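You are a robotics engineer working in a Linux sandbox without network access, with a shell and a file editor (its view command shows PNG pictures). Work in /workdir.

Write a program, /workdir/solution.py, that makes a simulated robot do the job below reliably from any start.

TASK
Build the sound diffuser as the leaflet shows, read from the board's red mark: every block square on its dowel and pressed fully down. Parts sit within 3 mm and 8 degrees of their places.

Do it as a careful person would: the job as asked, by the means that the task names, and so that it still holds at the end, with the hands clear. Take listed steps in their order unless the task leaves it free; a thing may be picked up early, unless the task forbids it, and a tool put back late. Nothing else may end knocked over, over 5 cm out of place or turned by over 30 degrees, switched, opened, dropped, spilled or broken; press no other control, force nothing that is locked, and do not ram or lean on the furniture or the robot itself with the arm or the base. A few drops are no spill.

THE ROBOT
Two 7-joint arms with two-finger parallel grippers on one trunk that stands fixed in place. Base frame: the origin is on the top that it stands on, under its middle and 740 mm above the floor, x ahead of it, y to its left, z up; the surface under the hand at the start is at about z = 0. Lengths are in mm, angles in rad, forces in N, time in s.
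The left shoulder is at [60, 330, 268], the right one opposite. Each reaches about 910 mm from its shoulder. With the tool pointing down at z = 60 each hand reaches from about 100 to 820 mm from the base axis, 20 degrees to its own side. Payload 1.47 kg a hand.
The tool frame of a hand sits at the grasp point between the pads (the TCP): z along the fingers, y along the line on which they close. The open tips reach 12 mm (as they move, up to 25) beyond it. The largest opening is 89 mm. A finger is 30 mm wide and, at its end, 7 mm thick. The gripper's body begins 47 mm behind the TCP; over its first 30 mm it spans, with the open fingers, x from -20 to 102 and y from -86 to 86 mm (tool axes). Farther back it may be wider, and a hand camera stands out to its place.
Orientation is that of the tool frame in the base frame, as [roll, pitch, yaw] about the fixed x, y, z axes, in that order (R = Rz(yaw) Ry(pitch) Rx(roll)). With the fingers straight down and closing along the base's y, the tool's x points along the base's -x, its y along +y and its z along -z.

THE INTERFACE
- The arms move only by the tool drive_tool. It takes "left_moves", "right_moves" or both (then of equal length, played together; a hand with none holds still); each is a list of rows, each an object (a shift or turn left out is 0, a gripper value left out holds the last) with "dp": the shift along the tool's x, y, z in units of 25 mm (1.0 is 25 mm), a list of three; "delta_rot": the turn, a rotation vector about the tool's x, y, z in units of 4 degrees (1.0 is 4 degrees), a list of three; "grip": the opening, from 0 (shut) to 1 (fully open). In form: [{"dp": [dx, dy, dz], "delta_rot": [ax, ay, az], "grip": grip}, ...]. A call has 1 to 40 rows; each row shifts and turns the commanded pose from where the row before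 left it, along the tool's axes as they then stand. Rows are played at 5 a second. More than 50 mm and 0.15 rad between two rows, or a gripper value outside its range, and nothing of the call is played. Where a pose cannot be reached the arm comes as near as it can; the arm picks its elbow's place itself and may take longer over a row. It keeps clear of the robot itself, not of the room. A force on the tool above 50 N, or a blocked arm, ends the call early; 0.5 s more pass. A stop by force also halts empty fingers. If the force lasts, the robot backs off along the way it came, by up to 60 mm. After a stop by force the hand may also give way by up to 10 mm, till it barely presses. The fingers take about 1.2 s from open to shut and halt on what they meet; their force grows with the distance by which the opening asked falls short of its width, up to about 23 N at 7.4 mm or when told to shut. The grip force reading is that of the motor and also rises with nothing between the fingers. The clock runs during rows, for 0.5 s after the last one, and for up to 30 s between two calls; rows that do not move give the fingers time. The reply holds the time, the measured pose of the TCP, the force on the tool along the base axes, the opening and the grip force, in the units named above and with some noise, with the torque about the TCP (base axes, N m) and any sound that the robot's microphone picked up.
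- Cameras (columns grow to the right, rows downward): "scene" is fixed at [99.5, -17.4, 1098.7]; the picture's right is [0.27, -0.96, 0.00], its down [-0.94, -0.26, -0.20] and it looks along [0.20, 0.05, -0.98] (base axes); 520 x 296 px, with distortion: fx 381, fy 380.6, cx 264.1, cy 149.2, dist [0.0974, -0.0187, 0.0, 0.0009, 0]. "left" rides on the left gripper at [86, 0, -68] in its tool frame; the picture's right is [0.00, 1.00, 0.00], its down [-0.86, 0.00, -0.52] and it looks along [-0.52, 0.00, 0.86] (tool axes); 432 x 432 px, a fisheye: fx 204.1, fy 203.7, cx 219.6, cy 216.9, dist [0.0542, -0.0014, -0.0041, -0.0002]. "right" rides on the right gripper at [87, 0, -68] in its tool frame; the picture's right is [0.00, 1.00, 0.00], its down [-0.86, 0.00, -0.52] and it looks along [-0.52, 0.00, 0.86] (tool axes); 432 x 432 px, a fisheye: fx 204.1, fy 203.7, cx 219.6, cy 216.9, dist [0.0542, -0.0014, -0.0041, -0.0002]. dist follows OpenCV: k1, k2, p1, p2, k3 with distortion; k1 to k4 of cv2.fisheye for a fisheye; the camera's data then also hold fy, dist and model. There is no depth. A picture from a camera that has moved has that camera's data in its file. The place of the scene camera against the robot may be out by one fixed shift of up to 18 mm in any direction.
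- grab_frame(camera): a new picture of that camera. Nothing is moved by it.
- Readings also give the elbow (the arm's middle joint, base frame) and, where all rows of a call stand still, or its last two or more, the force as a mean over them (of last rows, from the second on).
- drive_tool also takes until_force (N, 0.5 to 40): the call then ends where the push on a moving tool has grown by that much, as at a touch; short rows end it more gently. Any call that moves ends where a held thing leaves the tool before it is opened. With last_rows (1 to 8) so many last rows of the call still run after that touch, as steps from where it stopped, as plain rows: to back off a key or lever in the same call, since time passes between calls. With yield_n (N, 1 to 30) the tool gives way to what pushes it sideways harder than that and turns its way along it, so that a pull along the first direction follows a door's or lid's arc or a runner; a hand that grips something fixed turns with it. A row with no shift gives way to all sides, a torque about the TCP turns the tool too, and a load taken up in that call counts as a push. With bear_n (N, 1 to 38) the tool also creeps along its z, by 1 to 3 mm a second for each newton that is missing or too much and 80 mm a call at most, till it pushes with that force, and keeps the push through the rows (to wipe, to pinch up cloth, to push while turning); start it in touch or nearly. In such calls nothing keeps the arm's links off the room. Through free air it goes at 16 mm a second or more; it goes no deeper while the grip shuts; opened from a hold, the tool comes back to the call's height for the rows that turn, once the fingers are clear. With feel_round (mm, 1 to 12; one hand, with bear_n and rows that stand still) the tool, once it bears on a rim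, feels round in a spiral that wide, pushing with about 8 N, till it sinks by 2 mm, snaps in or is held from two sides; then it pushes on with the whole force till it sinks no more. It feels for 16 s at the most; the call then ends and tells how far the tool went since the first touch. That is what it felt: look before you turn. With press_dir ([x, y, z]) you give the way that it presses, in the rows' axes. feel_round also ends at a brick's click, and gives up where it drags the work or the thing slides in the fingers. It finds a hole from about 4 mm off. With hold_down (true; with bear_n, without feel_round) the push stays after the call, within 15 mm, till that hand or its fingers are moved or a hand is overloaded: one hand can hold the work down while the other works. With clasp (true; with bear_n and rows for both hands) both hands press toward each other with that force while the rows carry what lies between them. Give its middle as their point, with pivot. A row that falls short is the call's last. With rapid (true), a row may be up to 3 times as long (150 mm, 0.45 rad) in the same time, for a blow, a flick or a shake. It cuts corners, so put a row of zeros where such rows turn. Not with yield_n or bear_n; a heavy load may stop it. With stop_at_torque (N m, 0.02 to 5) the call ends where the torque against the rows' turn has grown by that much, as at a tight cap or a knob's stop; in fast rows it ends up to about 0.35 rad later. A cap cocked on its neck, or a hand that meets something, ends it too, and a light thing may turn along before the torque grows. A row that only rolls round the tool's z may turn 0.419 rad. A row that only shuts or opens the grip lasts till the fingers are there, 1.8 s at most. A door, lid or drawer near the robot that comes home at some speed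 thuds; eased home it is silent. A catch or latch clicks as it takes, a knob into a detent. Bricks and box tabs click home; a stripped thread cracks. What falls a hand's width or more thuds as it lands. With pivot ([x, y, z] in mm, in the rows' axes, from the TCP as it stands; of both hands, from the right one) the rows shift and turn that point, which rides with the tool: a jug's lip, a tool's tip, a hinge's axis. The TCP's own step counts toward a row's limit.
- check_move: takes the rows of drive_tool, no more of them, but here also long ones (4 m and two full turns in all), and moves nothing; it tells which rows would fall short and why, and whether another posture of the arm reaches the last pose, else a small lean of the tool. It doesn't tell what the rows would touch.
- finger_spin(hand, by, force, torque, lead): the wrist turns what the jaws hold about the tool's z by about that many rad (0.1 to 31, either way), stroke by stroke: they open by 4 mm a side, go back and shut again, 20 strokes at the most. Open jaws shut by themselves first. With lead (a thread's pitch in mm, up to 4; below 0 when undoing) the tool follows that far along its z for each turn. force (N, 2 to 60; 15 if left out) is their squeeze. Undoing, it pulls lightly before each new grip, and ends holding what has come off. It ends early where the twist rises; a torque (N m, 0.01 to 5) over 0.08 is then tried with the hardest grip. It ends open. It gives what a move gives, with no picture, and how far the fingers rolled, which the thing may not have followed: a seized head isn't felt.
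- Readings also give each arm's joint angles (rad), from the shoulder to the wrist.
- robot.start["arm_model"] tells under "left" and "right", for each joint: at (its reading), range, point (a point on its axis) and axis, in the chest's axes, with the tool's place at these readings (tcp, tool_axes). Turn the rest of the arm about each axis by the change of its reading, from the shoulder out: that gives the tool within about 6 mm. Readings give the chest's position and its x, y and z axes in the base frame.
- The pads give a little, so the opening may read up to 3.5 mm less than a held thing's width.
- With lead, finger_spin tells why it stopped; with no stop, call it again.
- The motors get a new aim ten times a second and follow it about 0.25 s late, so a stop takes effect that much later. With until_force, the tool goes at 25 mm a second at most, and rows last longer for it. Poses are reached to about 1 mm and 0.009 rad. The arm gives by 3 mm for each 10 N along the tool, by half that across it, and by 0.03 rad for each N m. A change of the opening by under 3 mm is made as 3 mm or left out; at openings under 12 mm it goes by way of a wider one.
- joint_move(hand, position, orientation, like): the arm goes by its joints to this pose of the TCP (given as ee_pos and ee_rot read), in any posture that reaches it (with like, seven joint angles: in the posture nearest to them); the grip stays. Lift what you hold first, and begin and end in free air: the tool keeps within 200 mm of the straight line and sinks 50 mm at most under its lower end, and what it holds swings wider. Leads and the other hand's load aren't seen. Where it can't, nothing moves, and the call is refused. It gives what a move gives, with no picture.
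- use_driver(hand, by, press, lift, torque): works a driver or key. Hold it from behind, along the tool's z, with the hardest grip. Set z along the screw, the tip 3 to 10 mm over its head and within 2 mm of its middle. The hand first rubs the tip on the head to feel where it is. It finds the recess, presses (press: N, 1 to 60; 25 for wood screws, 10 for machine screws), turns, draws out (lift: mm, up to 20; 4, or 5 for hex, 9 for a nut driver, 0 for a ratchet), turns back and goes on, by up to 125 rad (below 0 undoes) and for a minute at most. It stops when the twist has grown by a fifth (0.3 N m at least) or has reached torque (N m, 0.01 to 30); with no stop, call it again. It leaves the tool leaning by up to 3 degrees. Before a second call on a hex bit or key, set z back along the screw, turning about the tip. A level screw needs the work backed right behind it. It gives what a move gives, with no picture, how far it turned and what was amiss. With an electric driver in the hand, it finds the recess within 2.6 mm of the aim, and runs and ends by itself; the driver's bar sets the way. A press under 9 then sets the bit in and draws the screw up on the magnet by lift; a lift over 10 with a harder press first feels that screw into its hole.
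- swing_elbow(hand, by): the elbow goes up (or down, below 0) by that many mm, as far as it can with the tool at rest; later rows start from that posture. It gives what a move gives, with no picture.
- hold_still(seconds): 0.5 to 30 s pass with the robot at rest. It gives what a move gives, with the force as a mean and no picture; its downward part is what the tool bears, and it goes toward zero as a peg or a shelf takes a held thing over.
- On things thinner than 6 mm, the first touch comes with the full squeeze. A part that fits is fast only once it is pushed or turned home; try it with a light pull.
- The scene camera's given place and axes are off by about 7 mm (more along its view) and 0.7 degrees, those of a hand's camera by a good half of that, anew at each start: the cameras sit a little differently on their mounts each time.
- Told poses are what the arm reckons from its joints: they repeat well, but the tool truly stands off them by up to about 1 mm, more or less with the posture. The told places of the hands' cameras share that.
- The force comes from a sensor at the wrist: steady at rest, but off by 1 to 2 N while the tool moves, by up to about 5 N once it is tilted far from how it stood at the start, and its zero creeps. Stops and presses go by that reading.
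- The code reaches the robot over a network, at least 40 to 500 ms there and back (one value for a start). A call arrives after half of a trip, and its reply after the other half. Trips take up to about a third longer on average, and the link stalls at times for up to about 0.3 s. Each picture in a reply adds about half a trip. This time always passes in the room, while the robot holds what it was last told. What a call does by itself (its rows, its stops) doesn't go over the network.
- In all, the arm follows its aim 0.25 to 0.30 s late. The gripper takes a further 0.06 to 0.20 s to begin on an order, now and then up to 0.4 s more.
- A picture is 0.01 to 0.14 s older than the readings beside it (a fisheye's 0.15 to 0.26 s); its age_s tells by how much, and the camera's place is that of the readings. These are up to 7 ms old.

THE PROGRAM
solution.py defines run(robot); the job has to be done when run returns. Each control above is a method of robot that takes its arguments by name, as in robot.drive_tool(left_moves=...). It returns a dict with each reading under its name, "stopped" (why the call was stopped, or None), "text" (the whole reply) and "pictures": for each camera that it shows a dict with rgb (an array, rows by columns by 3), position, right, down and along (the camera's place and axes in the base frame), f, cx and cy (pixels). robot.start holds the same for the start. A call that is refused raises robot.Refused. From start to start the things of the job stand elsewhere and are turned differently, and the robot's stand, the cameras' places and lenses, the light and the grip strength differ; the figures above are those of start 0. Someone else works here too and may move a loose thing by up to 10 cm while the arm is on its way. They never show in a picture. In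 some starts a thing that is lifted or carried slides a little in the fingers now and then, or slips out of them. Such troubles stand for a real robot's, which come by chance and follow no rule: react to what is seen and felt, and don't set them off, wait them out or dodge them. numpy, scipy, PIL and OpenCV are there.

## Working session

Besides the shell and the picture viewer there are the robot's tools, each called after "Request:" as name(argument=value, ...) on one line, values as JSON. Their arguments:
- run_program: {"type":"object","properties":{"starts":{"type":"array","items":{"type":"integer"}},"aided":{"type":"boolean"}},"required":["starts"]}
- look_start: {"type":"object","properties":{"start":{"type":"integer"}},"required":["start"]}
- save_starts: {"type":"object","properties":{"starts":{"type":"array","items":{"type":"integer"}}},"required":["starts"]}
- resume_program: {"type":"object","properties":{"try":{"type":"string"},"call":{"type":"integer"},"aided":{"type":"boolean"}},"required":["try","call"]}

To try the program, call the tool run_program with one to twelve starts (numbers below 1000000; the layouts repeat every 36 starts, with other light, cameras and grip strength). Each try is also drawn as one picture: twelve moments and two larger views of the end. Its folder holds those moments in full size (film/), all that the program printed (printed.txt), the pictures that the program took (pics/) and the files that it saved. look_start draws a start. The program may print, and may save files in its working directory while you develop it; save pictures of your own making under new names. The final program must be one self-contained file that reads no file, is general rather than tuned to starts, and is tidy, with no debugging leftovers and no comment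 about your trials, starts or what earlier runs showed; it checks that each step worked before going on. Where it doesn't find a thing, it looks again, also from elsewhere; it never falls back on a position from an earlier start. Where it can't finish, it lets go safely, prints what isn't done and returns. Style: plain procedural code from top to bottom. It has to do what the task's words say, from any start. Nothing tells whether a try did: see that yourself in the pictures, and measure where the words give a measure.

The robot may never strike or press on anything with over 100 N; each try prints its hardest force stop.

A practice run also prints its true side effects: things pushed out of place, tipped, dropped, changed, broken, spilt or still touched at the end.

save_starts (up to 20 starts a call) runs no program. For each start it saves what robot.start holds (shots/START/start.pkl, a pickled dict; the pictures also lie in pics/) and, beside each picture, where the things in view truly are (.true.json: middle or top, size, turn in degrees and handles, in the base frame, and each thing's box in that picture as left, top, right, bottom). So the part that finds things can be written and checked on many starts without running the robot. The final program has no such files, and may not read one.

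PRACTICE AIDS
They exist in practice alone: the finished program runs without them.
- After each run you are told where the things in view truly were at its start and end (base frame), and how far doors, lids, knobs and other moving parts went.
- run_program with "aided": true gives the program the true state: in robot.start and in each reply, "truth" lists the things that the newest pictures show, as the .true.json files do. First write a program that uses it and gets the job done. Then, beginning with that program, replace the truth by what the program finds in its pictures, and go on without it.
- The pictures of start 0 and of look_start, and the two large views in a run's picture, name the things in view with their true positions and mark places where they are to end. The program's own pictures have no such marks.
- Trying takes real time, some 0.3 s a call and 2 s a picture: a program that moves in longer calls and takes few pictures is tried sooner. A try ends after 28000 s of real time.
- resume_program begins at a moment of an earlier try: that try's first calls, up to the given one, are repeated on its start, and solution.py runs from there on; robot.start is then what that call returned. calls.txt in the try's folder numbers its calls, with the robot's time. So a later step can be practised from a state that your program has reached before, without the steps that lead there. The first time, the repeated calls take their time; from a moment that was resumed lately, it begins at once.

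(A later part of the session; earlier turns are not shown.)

View /workdir/v/a.png

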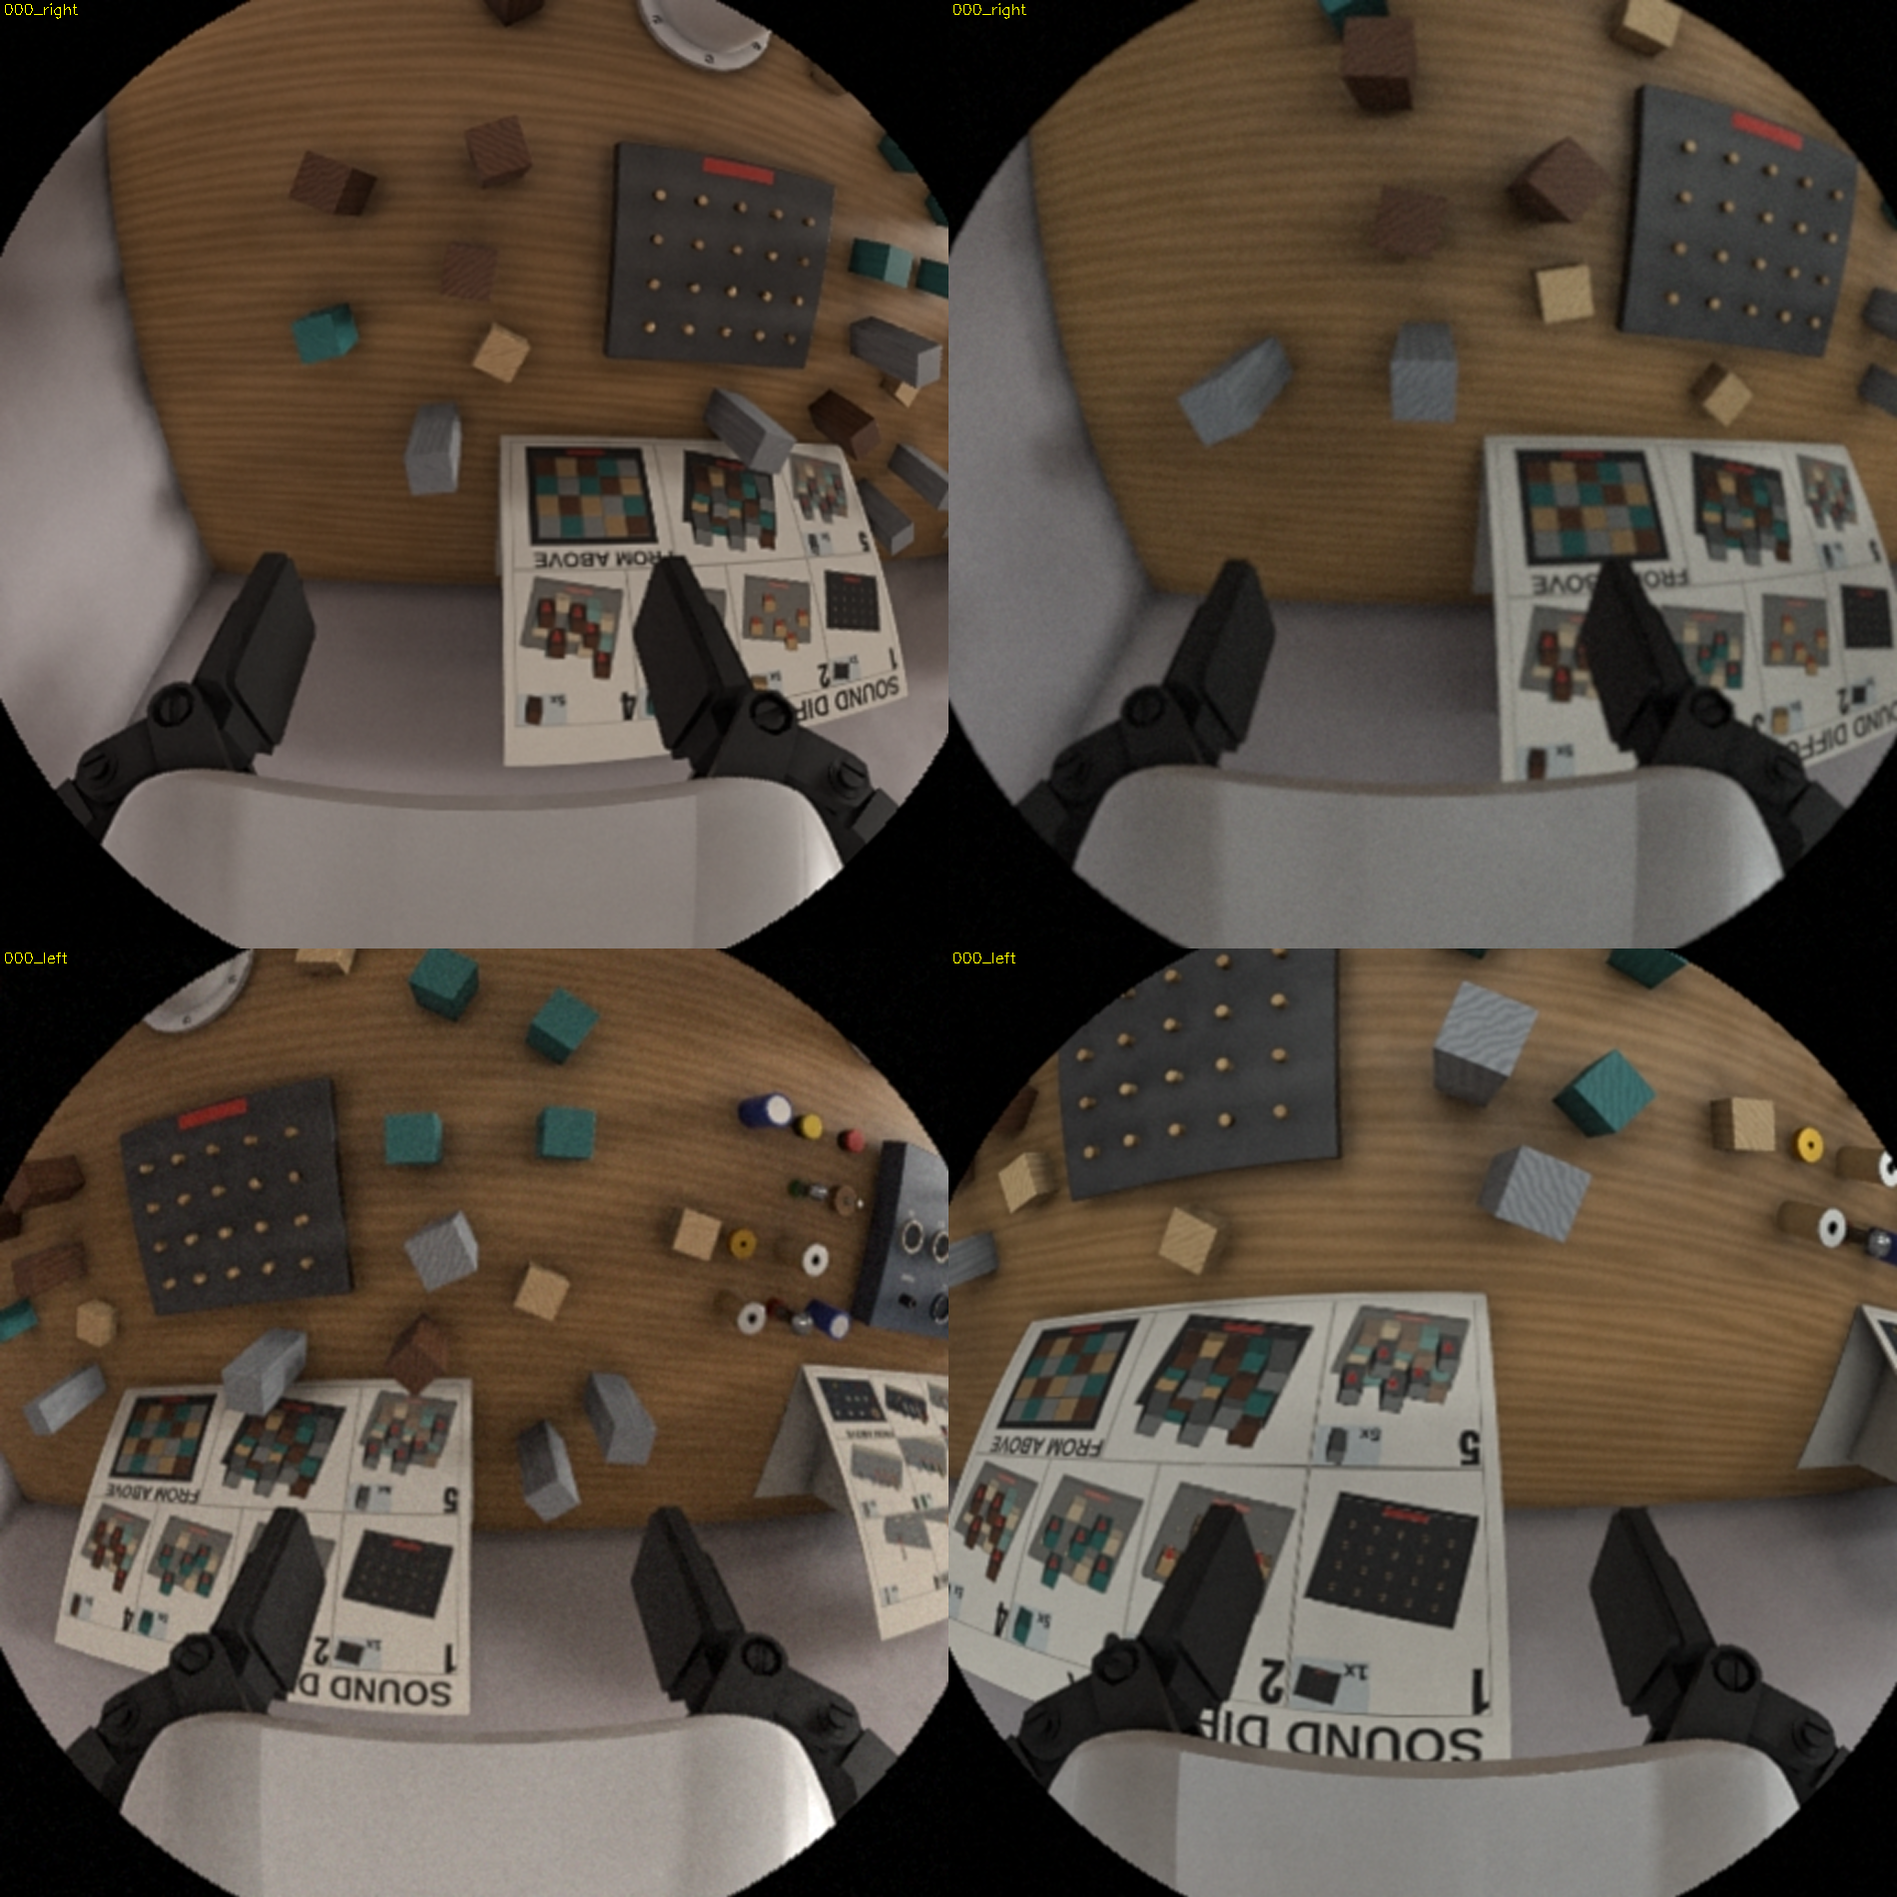

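View /workdir/v/b.png

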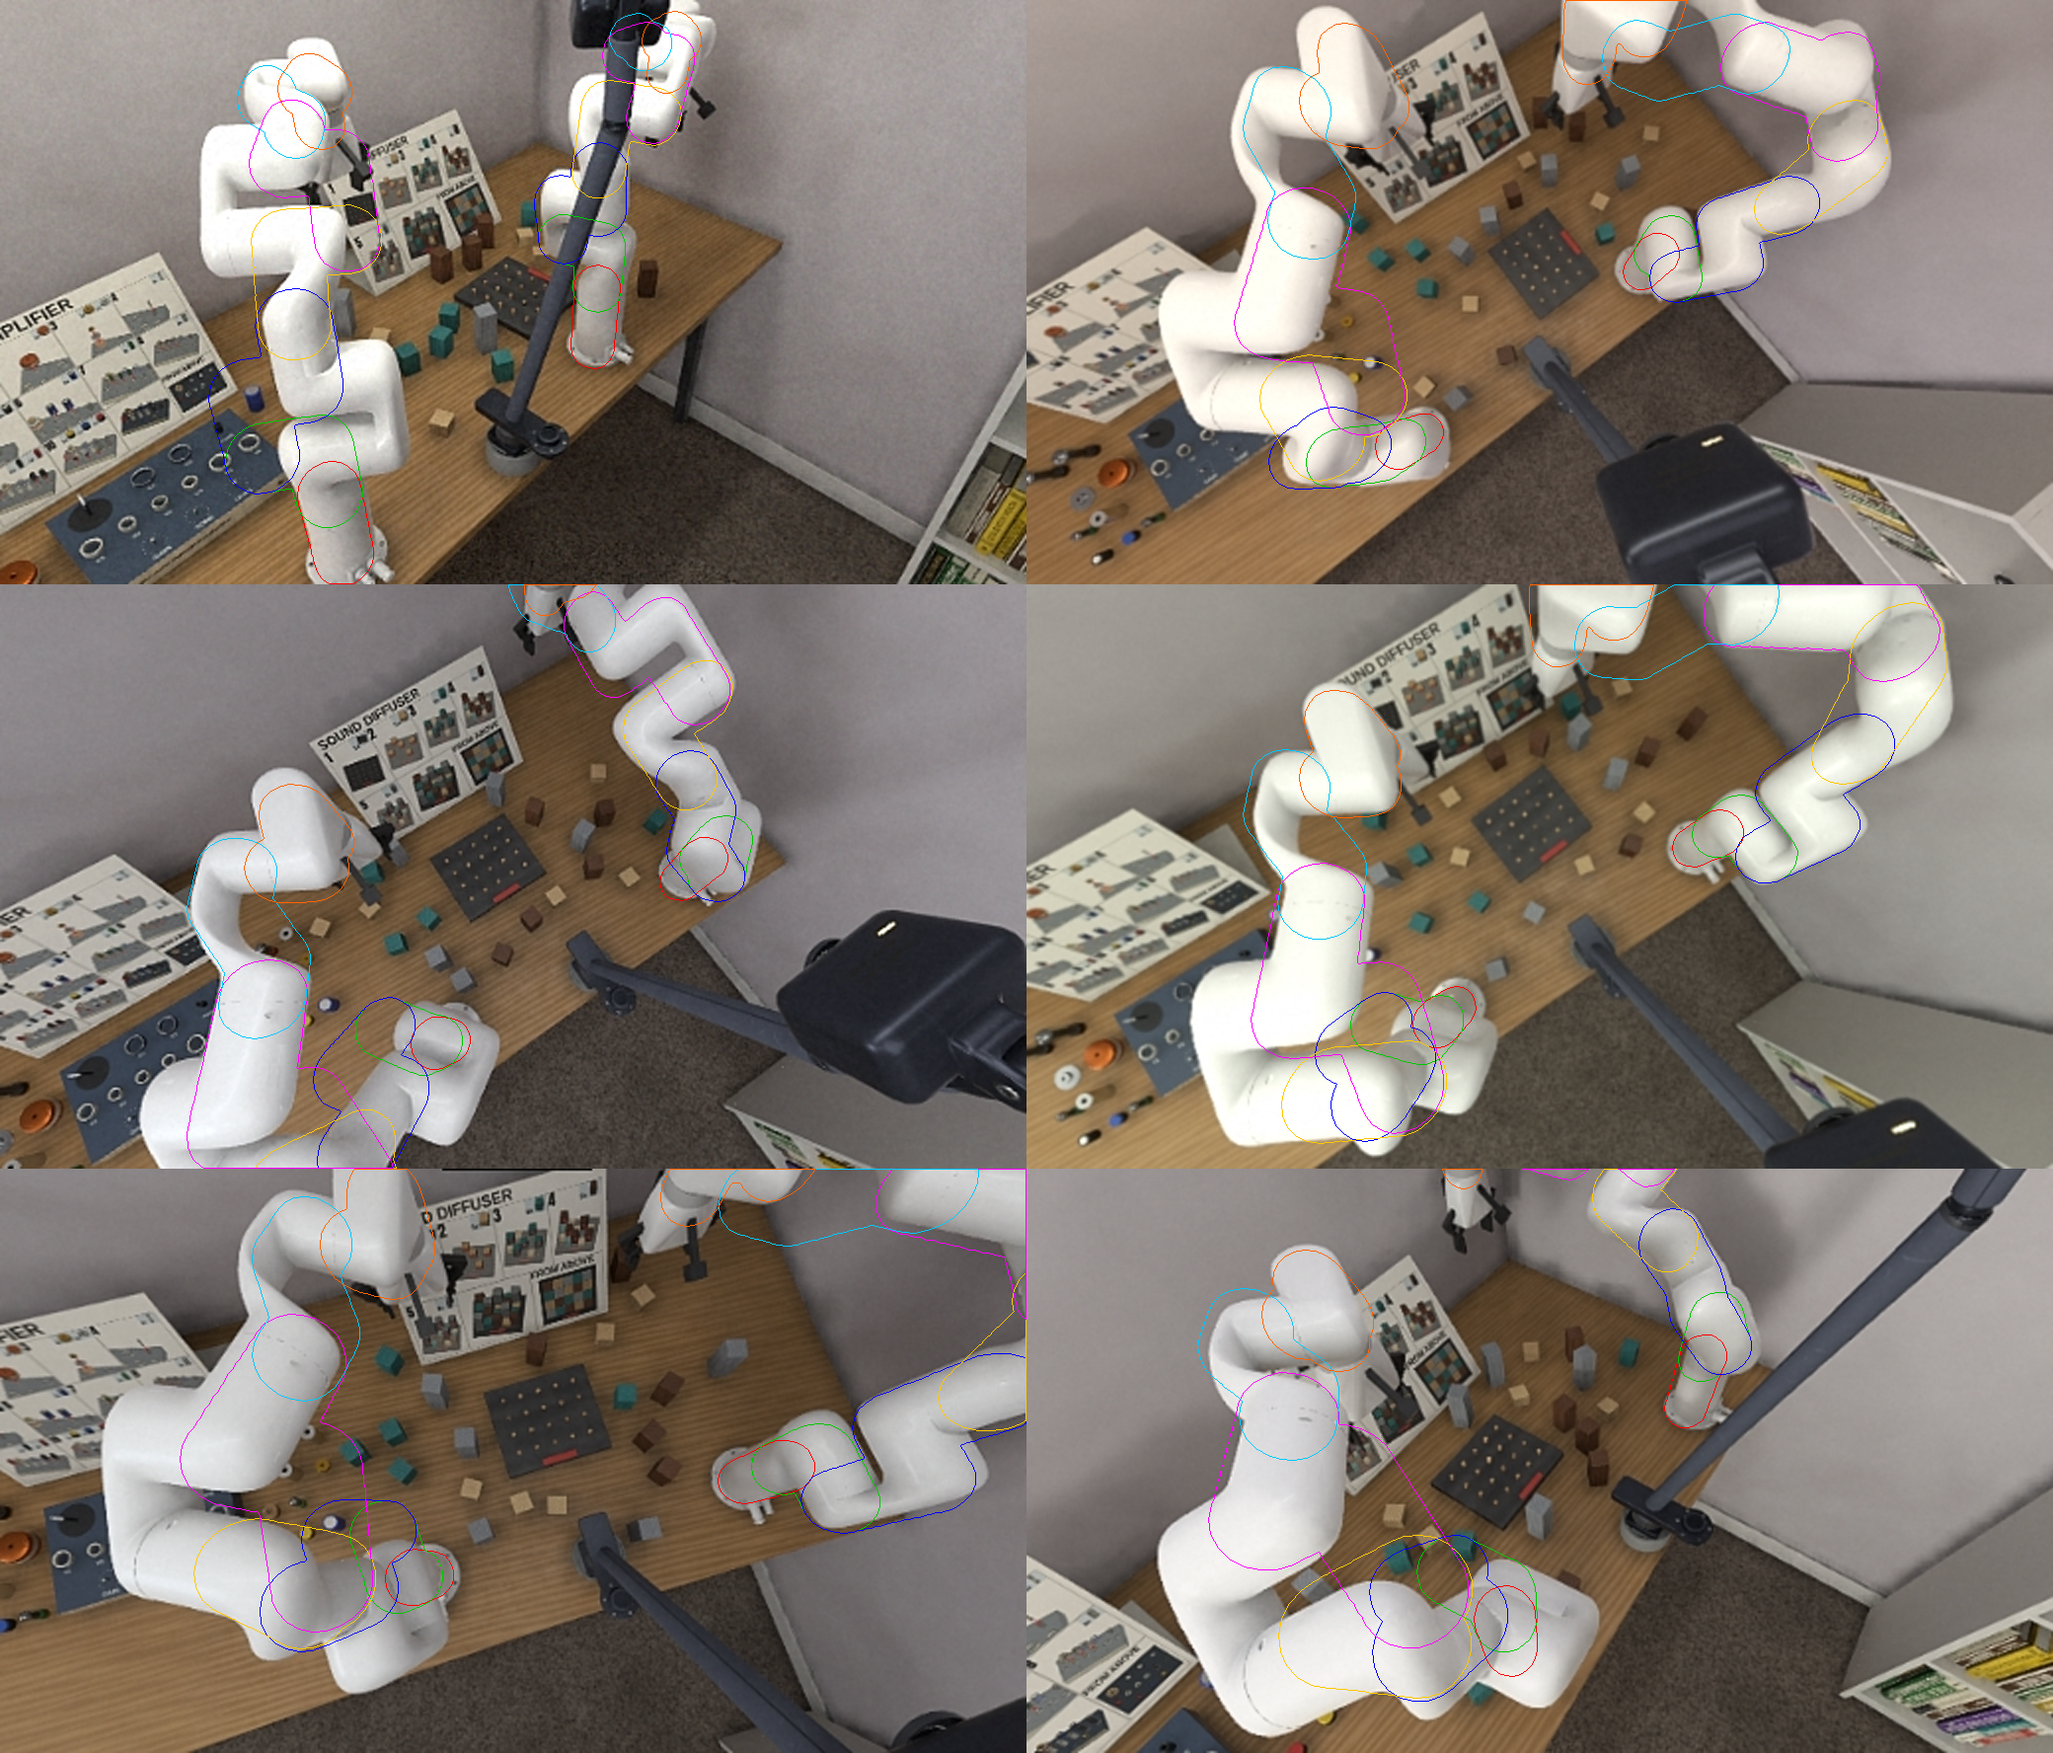

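```bash
cd /workdir; cat > dev/exp_head.py <<'E'
import numpy as np, time, pickle
from scipy.spatial.transform import Rotation as Rot
np.set_printoptions(precision=2,suppress=True,linewidth=200)
inv=np.linalg.inv
def frame(p=(0,0,0),R=None):
    T=np.eye(4); T[:3,3]=p
    if R is not None: T[:3,:3]=R
    return T
def tool(r,h): return frame(r[h+'_ee_pos'],Rot.from_euler('xyz',r[h+'_ee_rot']).as_matrix())
PT=np.array([[0,0,0],[0,0,0],[0,0,293],[52.5,0,293],[-25,0,635.5],[-25,0,635.5],[-101,0,732.5]])
AX=np.array([[0,0,1],[0,1,0]]*3+[[0,0,1]],float)
TCP=frame([-101,0,882.3],np.diag([-1.,-1,1]))
def links(h,q):
    s=-1 if h=='left' else 1
    T=frame([60,-330*s,268]); out=[T]
    for i in range(7):
        R=Rot.from_rotvec(AX[i]*q[i]*(s if i%2==0 else 1)).as_matrix()
        T=T@frame(PT[i]-R@PT[i],R); out.append(T)
    return out+[T@TCP]
def down(p,yaw,tilt=0):
    "yaw: direction of tool x (camera side), degrees"
    return frame(p,Rot.from_euler('z',yaw,degrees=True).as_matrix()@np.diag([1.,-1,-1])@Rot.from_euler('y',tilt,degrees=True).as_matrix())
def ik(h,T,q5=0):
    s=-1 if h=='left' else 1
    az=np.arctan2(T[1,3]+330*s,T[0,3]-60); yaw=np.arctan2(T[1,0],T[0,0])
    q=np.array([s*az,0,0,2,q5,1.14*np.cos(q5),(s*(az-yaw)-q5+np.pi)%(2*np.pi)-np.pi])
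    for it in range(50):
        L=links(h,q); e=np.r_[(T[:3,3]-L[-1][:3,3])/300,Rot.from_matrix(T[:3,:3]@L[-1][:3,:3].T).as_rotvec()]
        J=[]
        for i in range(7):
            a=L[i][:3,:3]@AX[i]*(s if i%2==0 else 1); p=L[i][:3,:3]@PT[i]+L[i][:3,3]
            J.append(np.r_[np.cross(a,L[-1][:3,3]-p)/300,a]*(i!=(2 if q5==0 else 4)))
        J=np.array(J).T; dq=J.T@np.linalg.solve(J@J.T+1e-4*np.eye(6),e); q+=dq*min(1,.4/abs(dq).max())
        if abs(e).max()<1e-5: break
    return q
def rows(A,B,step=40,astep=0.12):
    p0,R0,p1,R1=A[:3,3],A[:3,:3],B[:3,3],B[:3,:3]
    rv=Rot.from_matrix(R0.T@R1).as_rotvec()
    n=int(max(1,np.ceil(np.linalg.norm(p1-p0)/step),np.ceil(np.linalg.norm(rv)/astep)))
    out=[]
    for i in range(n):
        R=R0@Rot.from_rotvec(rv*i/n).as_matrix()
        out.append({'dp':(R.T@(p1-p0)/n/25).tolist(),'delta_rot':(rv/n/np.radians(4)).tolist()})
    return out
S={}; log=[]
def rep(tag,h,r,T=None):
    dt=r['clock']-S['r']['clock']; S['r']=r; A=tool(r,h)
    e='' if T is None else f"err {A[:3,3]-T[:3,3]} {np.degrees(Rot.from_matrix(A[:3,:3]@T[:3,:3].T).as_rotvec())}"
    extra=[l for l in r['text'].split('\n') if not l.startswith(('left','right','chest','clock'))]
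    print(tag,h,A[:3,3],e,'F',r[h+'_contact_force'],r[h+'_wrist_torque'],'op',r[h+'_opening'],r[h+'_finger_force'],'dt %.1f real %.1f'%(dt,time.time()-S['t']),r['stopped'],extra); S['t']=time.time()
    return r
def go(h,T,step=40,rest=0,**kw):
    return rep('go',h,S['robot'].drive_tool(**{h+'_moves':rows(tool(S['r'],h),T,step)+[{'dp':[0,0,0]}]*rest},**kw),T)
def rel(h,d,n=1,rest=0,**kw):
    A=tool(S['r'],h)
    return rep('rel %s'%(d,),h,S['robot'].drive_tool(**{h+'_moves':[{'dp':(A[:3,:3].T@d/25/n).tolist()}]*n+[{'dp':[0,0,0]}]*rest},**kw),frame(d)@A)
def jm(h,T,q5=0):
    q=ik(h,T,q5)
    try: r=S['robot'].joint_move(hand=h,position=T[:3,3].tolist(),orientation=Rot.from_matrix(T[:3,:3]).as_euler('xyz').tolist(),like=q.tolist())
    except S['robot'].Refused as e:
        print('REFUSED',T[:3,3],q,e); return None
    rep('jm',h,r,T); print('    q',q,np.array(r[h+'_joint angles'])-q); return r
def grip(h,g): return rep('grip',h,S['robot'].drive_tool(**{h+'_moves':[{'grip':g}]}))
def still(h,t=.5): return rep('still',h,S['robot'].hold_still(seconds=t))
def grab(c,tag=''):
    r=S['robot'].grab_frame(camera=c); log.append((c,r,S['r'],tag)); S['t']=time.time(); return r
def begin(robot): S.update(robot=robot,r=robot.start,t=time.time())
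E
cat dev/exp_head.py - > solution.py <<'E'
def run(robot):
    begin(robot)
    jm('right',down([380,-330,300],0))
    jm('left',down([380,330,300],0))
    h='left'
    jm(h,down([330,82,160],-84))
    for d in [(0,0,0),(.3,0,0),(.3,0,0),(.3,0,0),(.3,0,0),(-.3,0,0),(-.3,0,0),(-.3,0,0),(-.3,0,0),(0,.5,0),(0,.5,0),(0,-.5,0),(0,-.5,0),(0,0,-20),(0,0,-20),(0,0,20),(0,0,20),(0,0,0)]:
        rel(h,np.array(d,float))
    for yaw in (-174,-84,6,96):
        a=np.radians(yaw)
        jm(h,down([331-50*np.cos(a),82-50*np.sin(a),150],yaw)); grab(h,'cal'); still(h); grab(h,'cal2')
    jm('left',down([380,330,300],0))
    h='right'
    jm(h,down([345,-238,160],13)); grip(h,.65); grab(h,'pre')
    go(h,down([345,-238,100],13)); grab(h,'pre')
    go(h,down([345,-238,59],13),15); grab(h,'pre')
    grip(h,0); grab(h,'held')
    go(h,down([345,-238,250],13)); grab(h,'held')
    jm('left',down([380,200,250],-90))
    jm(h,down([380,-60,250],90,80)); grab(h,'held'); grab('left','under')
    jm('left',down([380,120,250],-90,60)); grab('left','under'); grab('right','under')
    jm('left',down([380,330,300],0))
    a=np.radians(-84); B=frame([331,82,0],Rot.from_euler('z',a).as_matrix())
    p=(B@[76,-14,0,1])[:3]
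    jm(h,down(p+[0,0,200],6))
    go(h,down(p+[0,0,100],6)); grab(h,'hover')
    for off in [(0,0),(0,4),(0,3),(0,2),(0,-4),(0,-3),(0,-2),(0,0)]:
        print('OFF',off)
        go(h,down(p+[*off,97],6))
        go(h,down(p+[*off,94],6))
        rel(h,np.array([0,0,-20.]),10,until_force=6)
        rel(h,np.array([0,0,97-tool(S['r'],h)[2,3]]),3)
    for i in range(12):
        r=rel(h,np.array([0,0,-2.]),1,2)
    grab(h,'in')
    grip(h,.55)
    rel(h,np.array([0,0,60.]),3); grab(h,'after')
    pickle.dump(log,open('log.pkl','wb'))
E
```

```text
(no output)
```

Request:
run_program(starts=[0], aided=true)

```text
start 0: the program ran to its end; ended at 132 s after 108 calls; force stops 1, the hardest at 50 N; side effects: none; picture: runs/005_start0/film.png
truly, at the start (base frame, mm): dowel board middle [331.0, 82.0, 16.0], turned -84.0 degrees; beige block middle [439.0, 353.0, 15.0], turned 44.0 degrees; beige block middle [494.0, 15.0, 15.0], turned 16.0 degrees; beige block middle [169.0, 303.0, 15.0], turned -36.0 degrees; beige block middle [288.0, -99.0, 15.0], turned -153.0 degrees; beige block middle [167.0, -156.0, 15.0], turned 56.0 degrees; teal block middle [89.0, 97.0, 28.0], turned 2.0 degrees; teal block middle [345.0, -238.0, 28.0], turned -167.0 degrees; teal block middle [299.0, 453.0, 28.0], turned 77.0 degrees; teal block middle [316.0, 380.0, 28.0], turned 79.0 degrees; teal block middle [469.0, 250.0, 28.0], turned -61.0 degrees; brown block middle [508.0, -273.0, 40.0], turned -7.0 degrees; brown block middle [389.0, -91.0, 40.0], turned 141.0 degrees; brown block middle [358.0, 254.0, 40.0], turned 16.0 degrees; brown block middle [429.0, -276.0, 40.0], turned 54.0 degrees; brown block middle [480.0, -124.0, 40.0], turned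 -123.0 degrees
truly, at the end (base frame, mm): dowel board middle [331.0, 82.0, 16.0], turned -84.0 degrees; beige block middle [439.0, 353.0, 15.0], turned 44.0 degrees; beige block middle [494.0, 15.0, 15.0], turned 16.0 degrees; beige block middle [169.0, 303.0, 15.0], turned -36.0 degrees; beige block middle [288.0, -99.0, 15.0], turned -153.0 degrees; beige block middle [167.0, -156.0, 15.0], turned 56.0 degrees; teal block middle [89.0, 97.0, 28.0], turned 2.0 degrees; teal block middle [343.0, -236.0, 28.0], turned -166.0 degrees; teal block middle [299.0, 453.0, 28.0], turned 77.0 degrees; teal block middle [316.0, 380.0, 28.0], turned 79.0 degrees; teal block middle [469.0, 250.0, 28.0], turned -61.0 degrees; brown block middle [508.0, -273.0, 40.0], turned -7.0 degrees; brown block middle [389.0, -91.0, 40.0], turned 141.0 degrees; brown block middle [358.0, 254.0, 40.0], turned 16.0 degrees; brown block middle [429.0, -276.0, 40.0], turned 54.0 degrees; brown block middle [480.0, -124.0, 40.0], turned -123.0 degrees
 0.0] [-0.01, 0.0, 0.0] op 42.3 0.1 dt 1.2 real 1.3 None ['stops so far: 1, the hardest at 50 N']
rel [ 0.  0. -2.] right [325.    4.8  93.3] err [ 0.1 -0.1  0.2] [0. 0. 0.] F [-0.1, 0.0, -0.1] [0.01, -0.02, 0.0] op 42.3 0.0 dt 1.3 real 0.9 None ['stops so far: 1, the hardest at 50 N']
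rel [ 0.  0. -2.] right [325.1   4.8  91.1] err [ 0.1  0.  -0.2] [0. 0. 0.] F [-0.4, -0.2, 0.0] [0.03, -0.06, 0.0] op 42.3 0.1 dt 1.2 real 1.2 None ['stops so far: 1, the hardest at 50 N']
rel [ 0.  0. -2.] right [324.9   5.   89.1] err [-0.2  0.2  0. ] [0. 0. 0.] F [0.1, 0.0, 0.3] [0.0, 0.01, 0.0] op 42.3 0.0 dt 1.2 real 0.9 None ['stops so far: 1, the hardest at 50 N']
rel [ 0.  0. -2.] right [324.7   4.9  87.1] err [-0.2 -0.1  0. ] [0. 0. 0.] F [0.1, 0.1, 0.2] [-0.01, 0.02, 0.0] op 42.3 0.1 dt 1.2 real 0.9 None ['stops so far: 1, the hardest at 50 N']
rel [ 0.  0. -2.] right [325.    4.8  84.9] err [ 0.3 -0.1 -0.2] [0. 0. 0.] F [-0.1, -0.1, 0.2] [0.01, -0.02, 0.0] op 42.3 0.0 dt 1.3 real 1.4 None ['stops so far: 1, the hardest at 50 N']
rel [ 0.  0. -2.] right [325.    4.8  83.2] err [0.  0.  0.3] [0. 0. 0.] F [-0.4, 0.0, 0.1] [0.0, -0.07, 0.01] op 42.3 0.0 dt 1.2 real 0.7 None ['stops so far: 1, the hardest at 50 N']
rel [ 0.  0. -2.] right [324.9   4.8  81. ] err [-0.1  0.  -0.2] [0. 0. 0.] F [-0.4, -0.2, 0.0] [0.03, -0.08, 0.01] op 42.3 0.1 dt 1.2 real 0.7 None ['stops so far: 1, the hardest at 50 N']
rel [ 0.  0. -2.] right [324.7   4.5  78.7] err [-0.2 -0.3 -0.3] [0. 0. 0.] F [0.0, 0.1, 0.2] [0.0, -0.02, 0.0] op 42.3 0.1 dt 1.2 real 0.9 None ['stops so far: 1, the hardest at 50 N']
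rel [ 0.  0. -2.] right [324.8   4.6  76.9] err [0.1 0.1 0.2] [0. 0. 0.] F [-0.2, -0.1, 0.2] [0.02, -0.04, 0.0] op 42.3 0.0 dt 1.2 real 0.7 None ['stops so far: 1, the hardest at 50 N']
rel [ 0.  0. -2.] right [325.1   4.8  75. ] err [0.3 0.2 0.1] [0. 0. 0.] F [-0.1, -0.1, 0.1] [0.01, -0.03, 0.0] op 42.3 0.0 dt 1.3 real 0.7 None ['stops so far: 1, the hardest at 50 N']
rel [ 0.  0. -2.] right [325.    4.8  72.9] err [-0.1  0.  -0.1] [0. 0. 0.] F [-0.2, -0.1, 0.2] [0.02, -0.03, 0.0] op 42.3 0.0 dt 1.2 real 1.4 None ['stops so far: 1, the hardest at 50 N']
grip right [325.    4.9  73. ]  F [-0.1, 0.1, 0.2] [0.0, -0.01, 0.0] op 49.3 0.0 dt 1.2 real 0.7 None ['stops so far: 1, the hardest at 50 N']
rel [ 0.  0. 60.] right [324.2   4.7 133.1] err [-0.8 -0.2  0.1] [ 0.07 -0.11 -0.  ] F [-0.2, 0.0, 0.2] [0.0, -0.03, -0.01] op 49.3 0.0 dt 1.2 real 0.9 None ['stops so far: 1, the hardest at 50 N']
```

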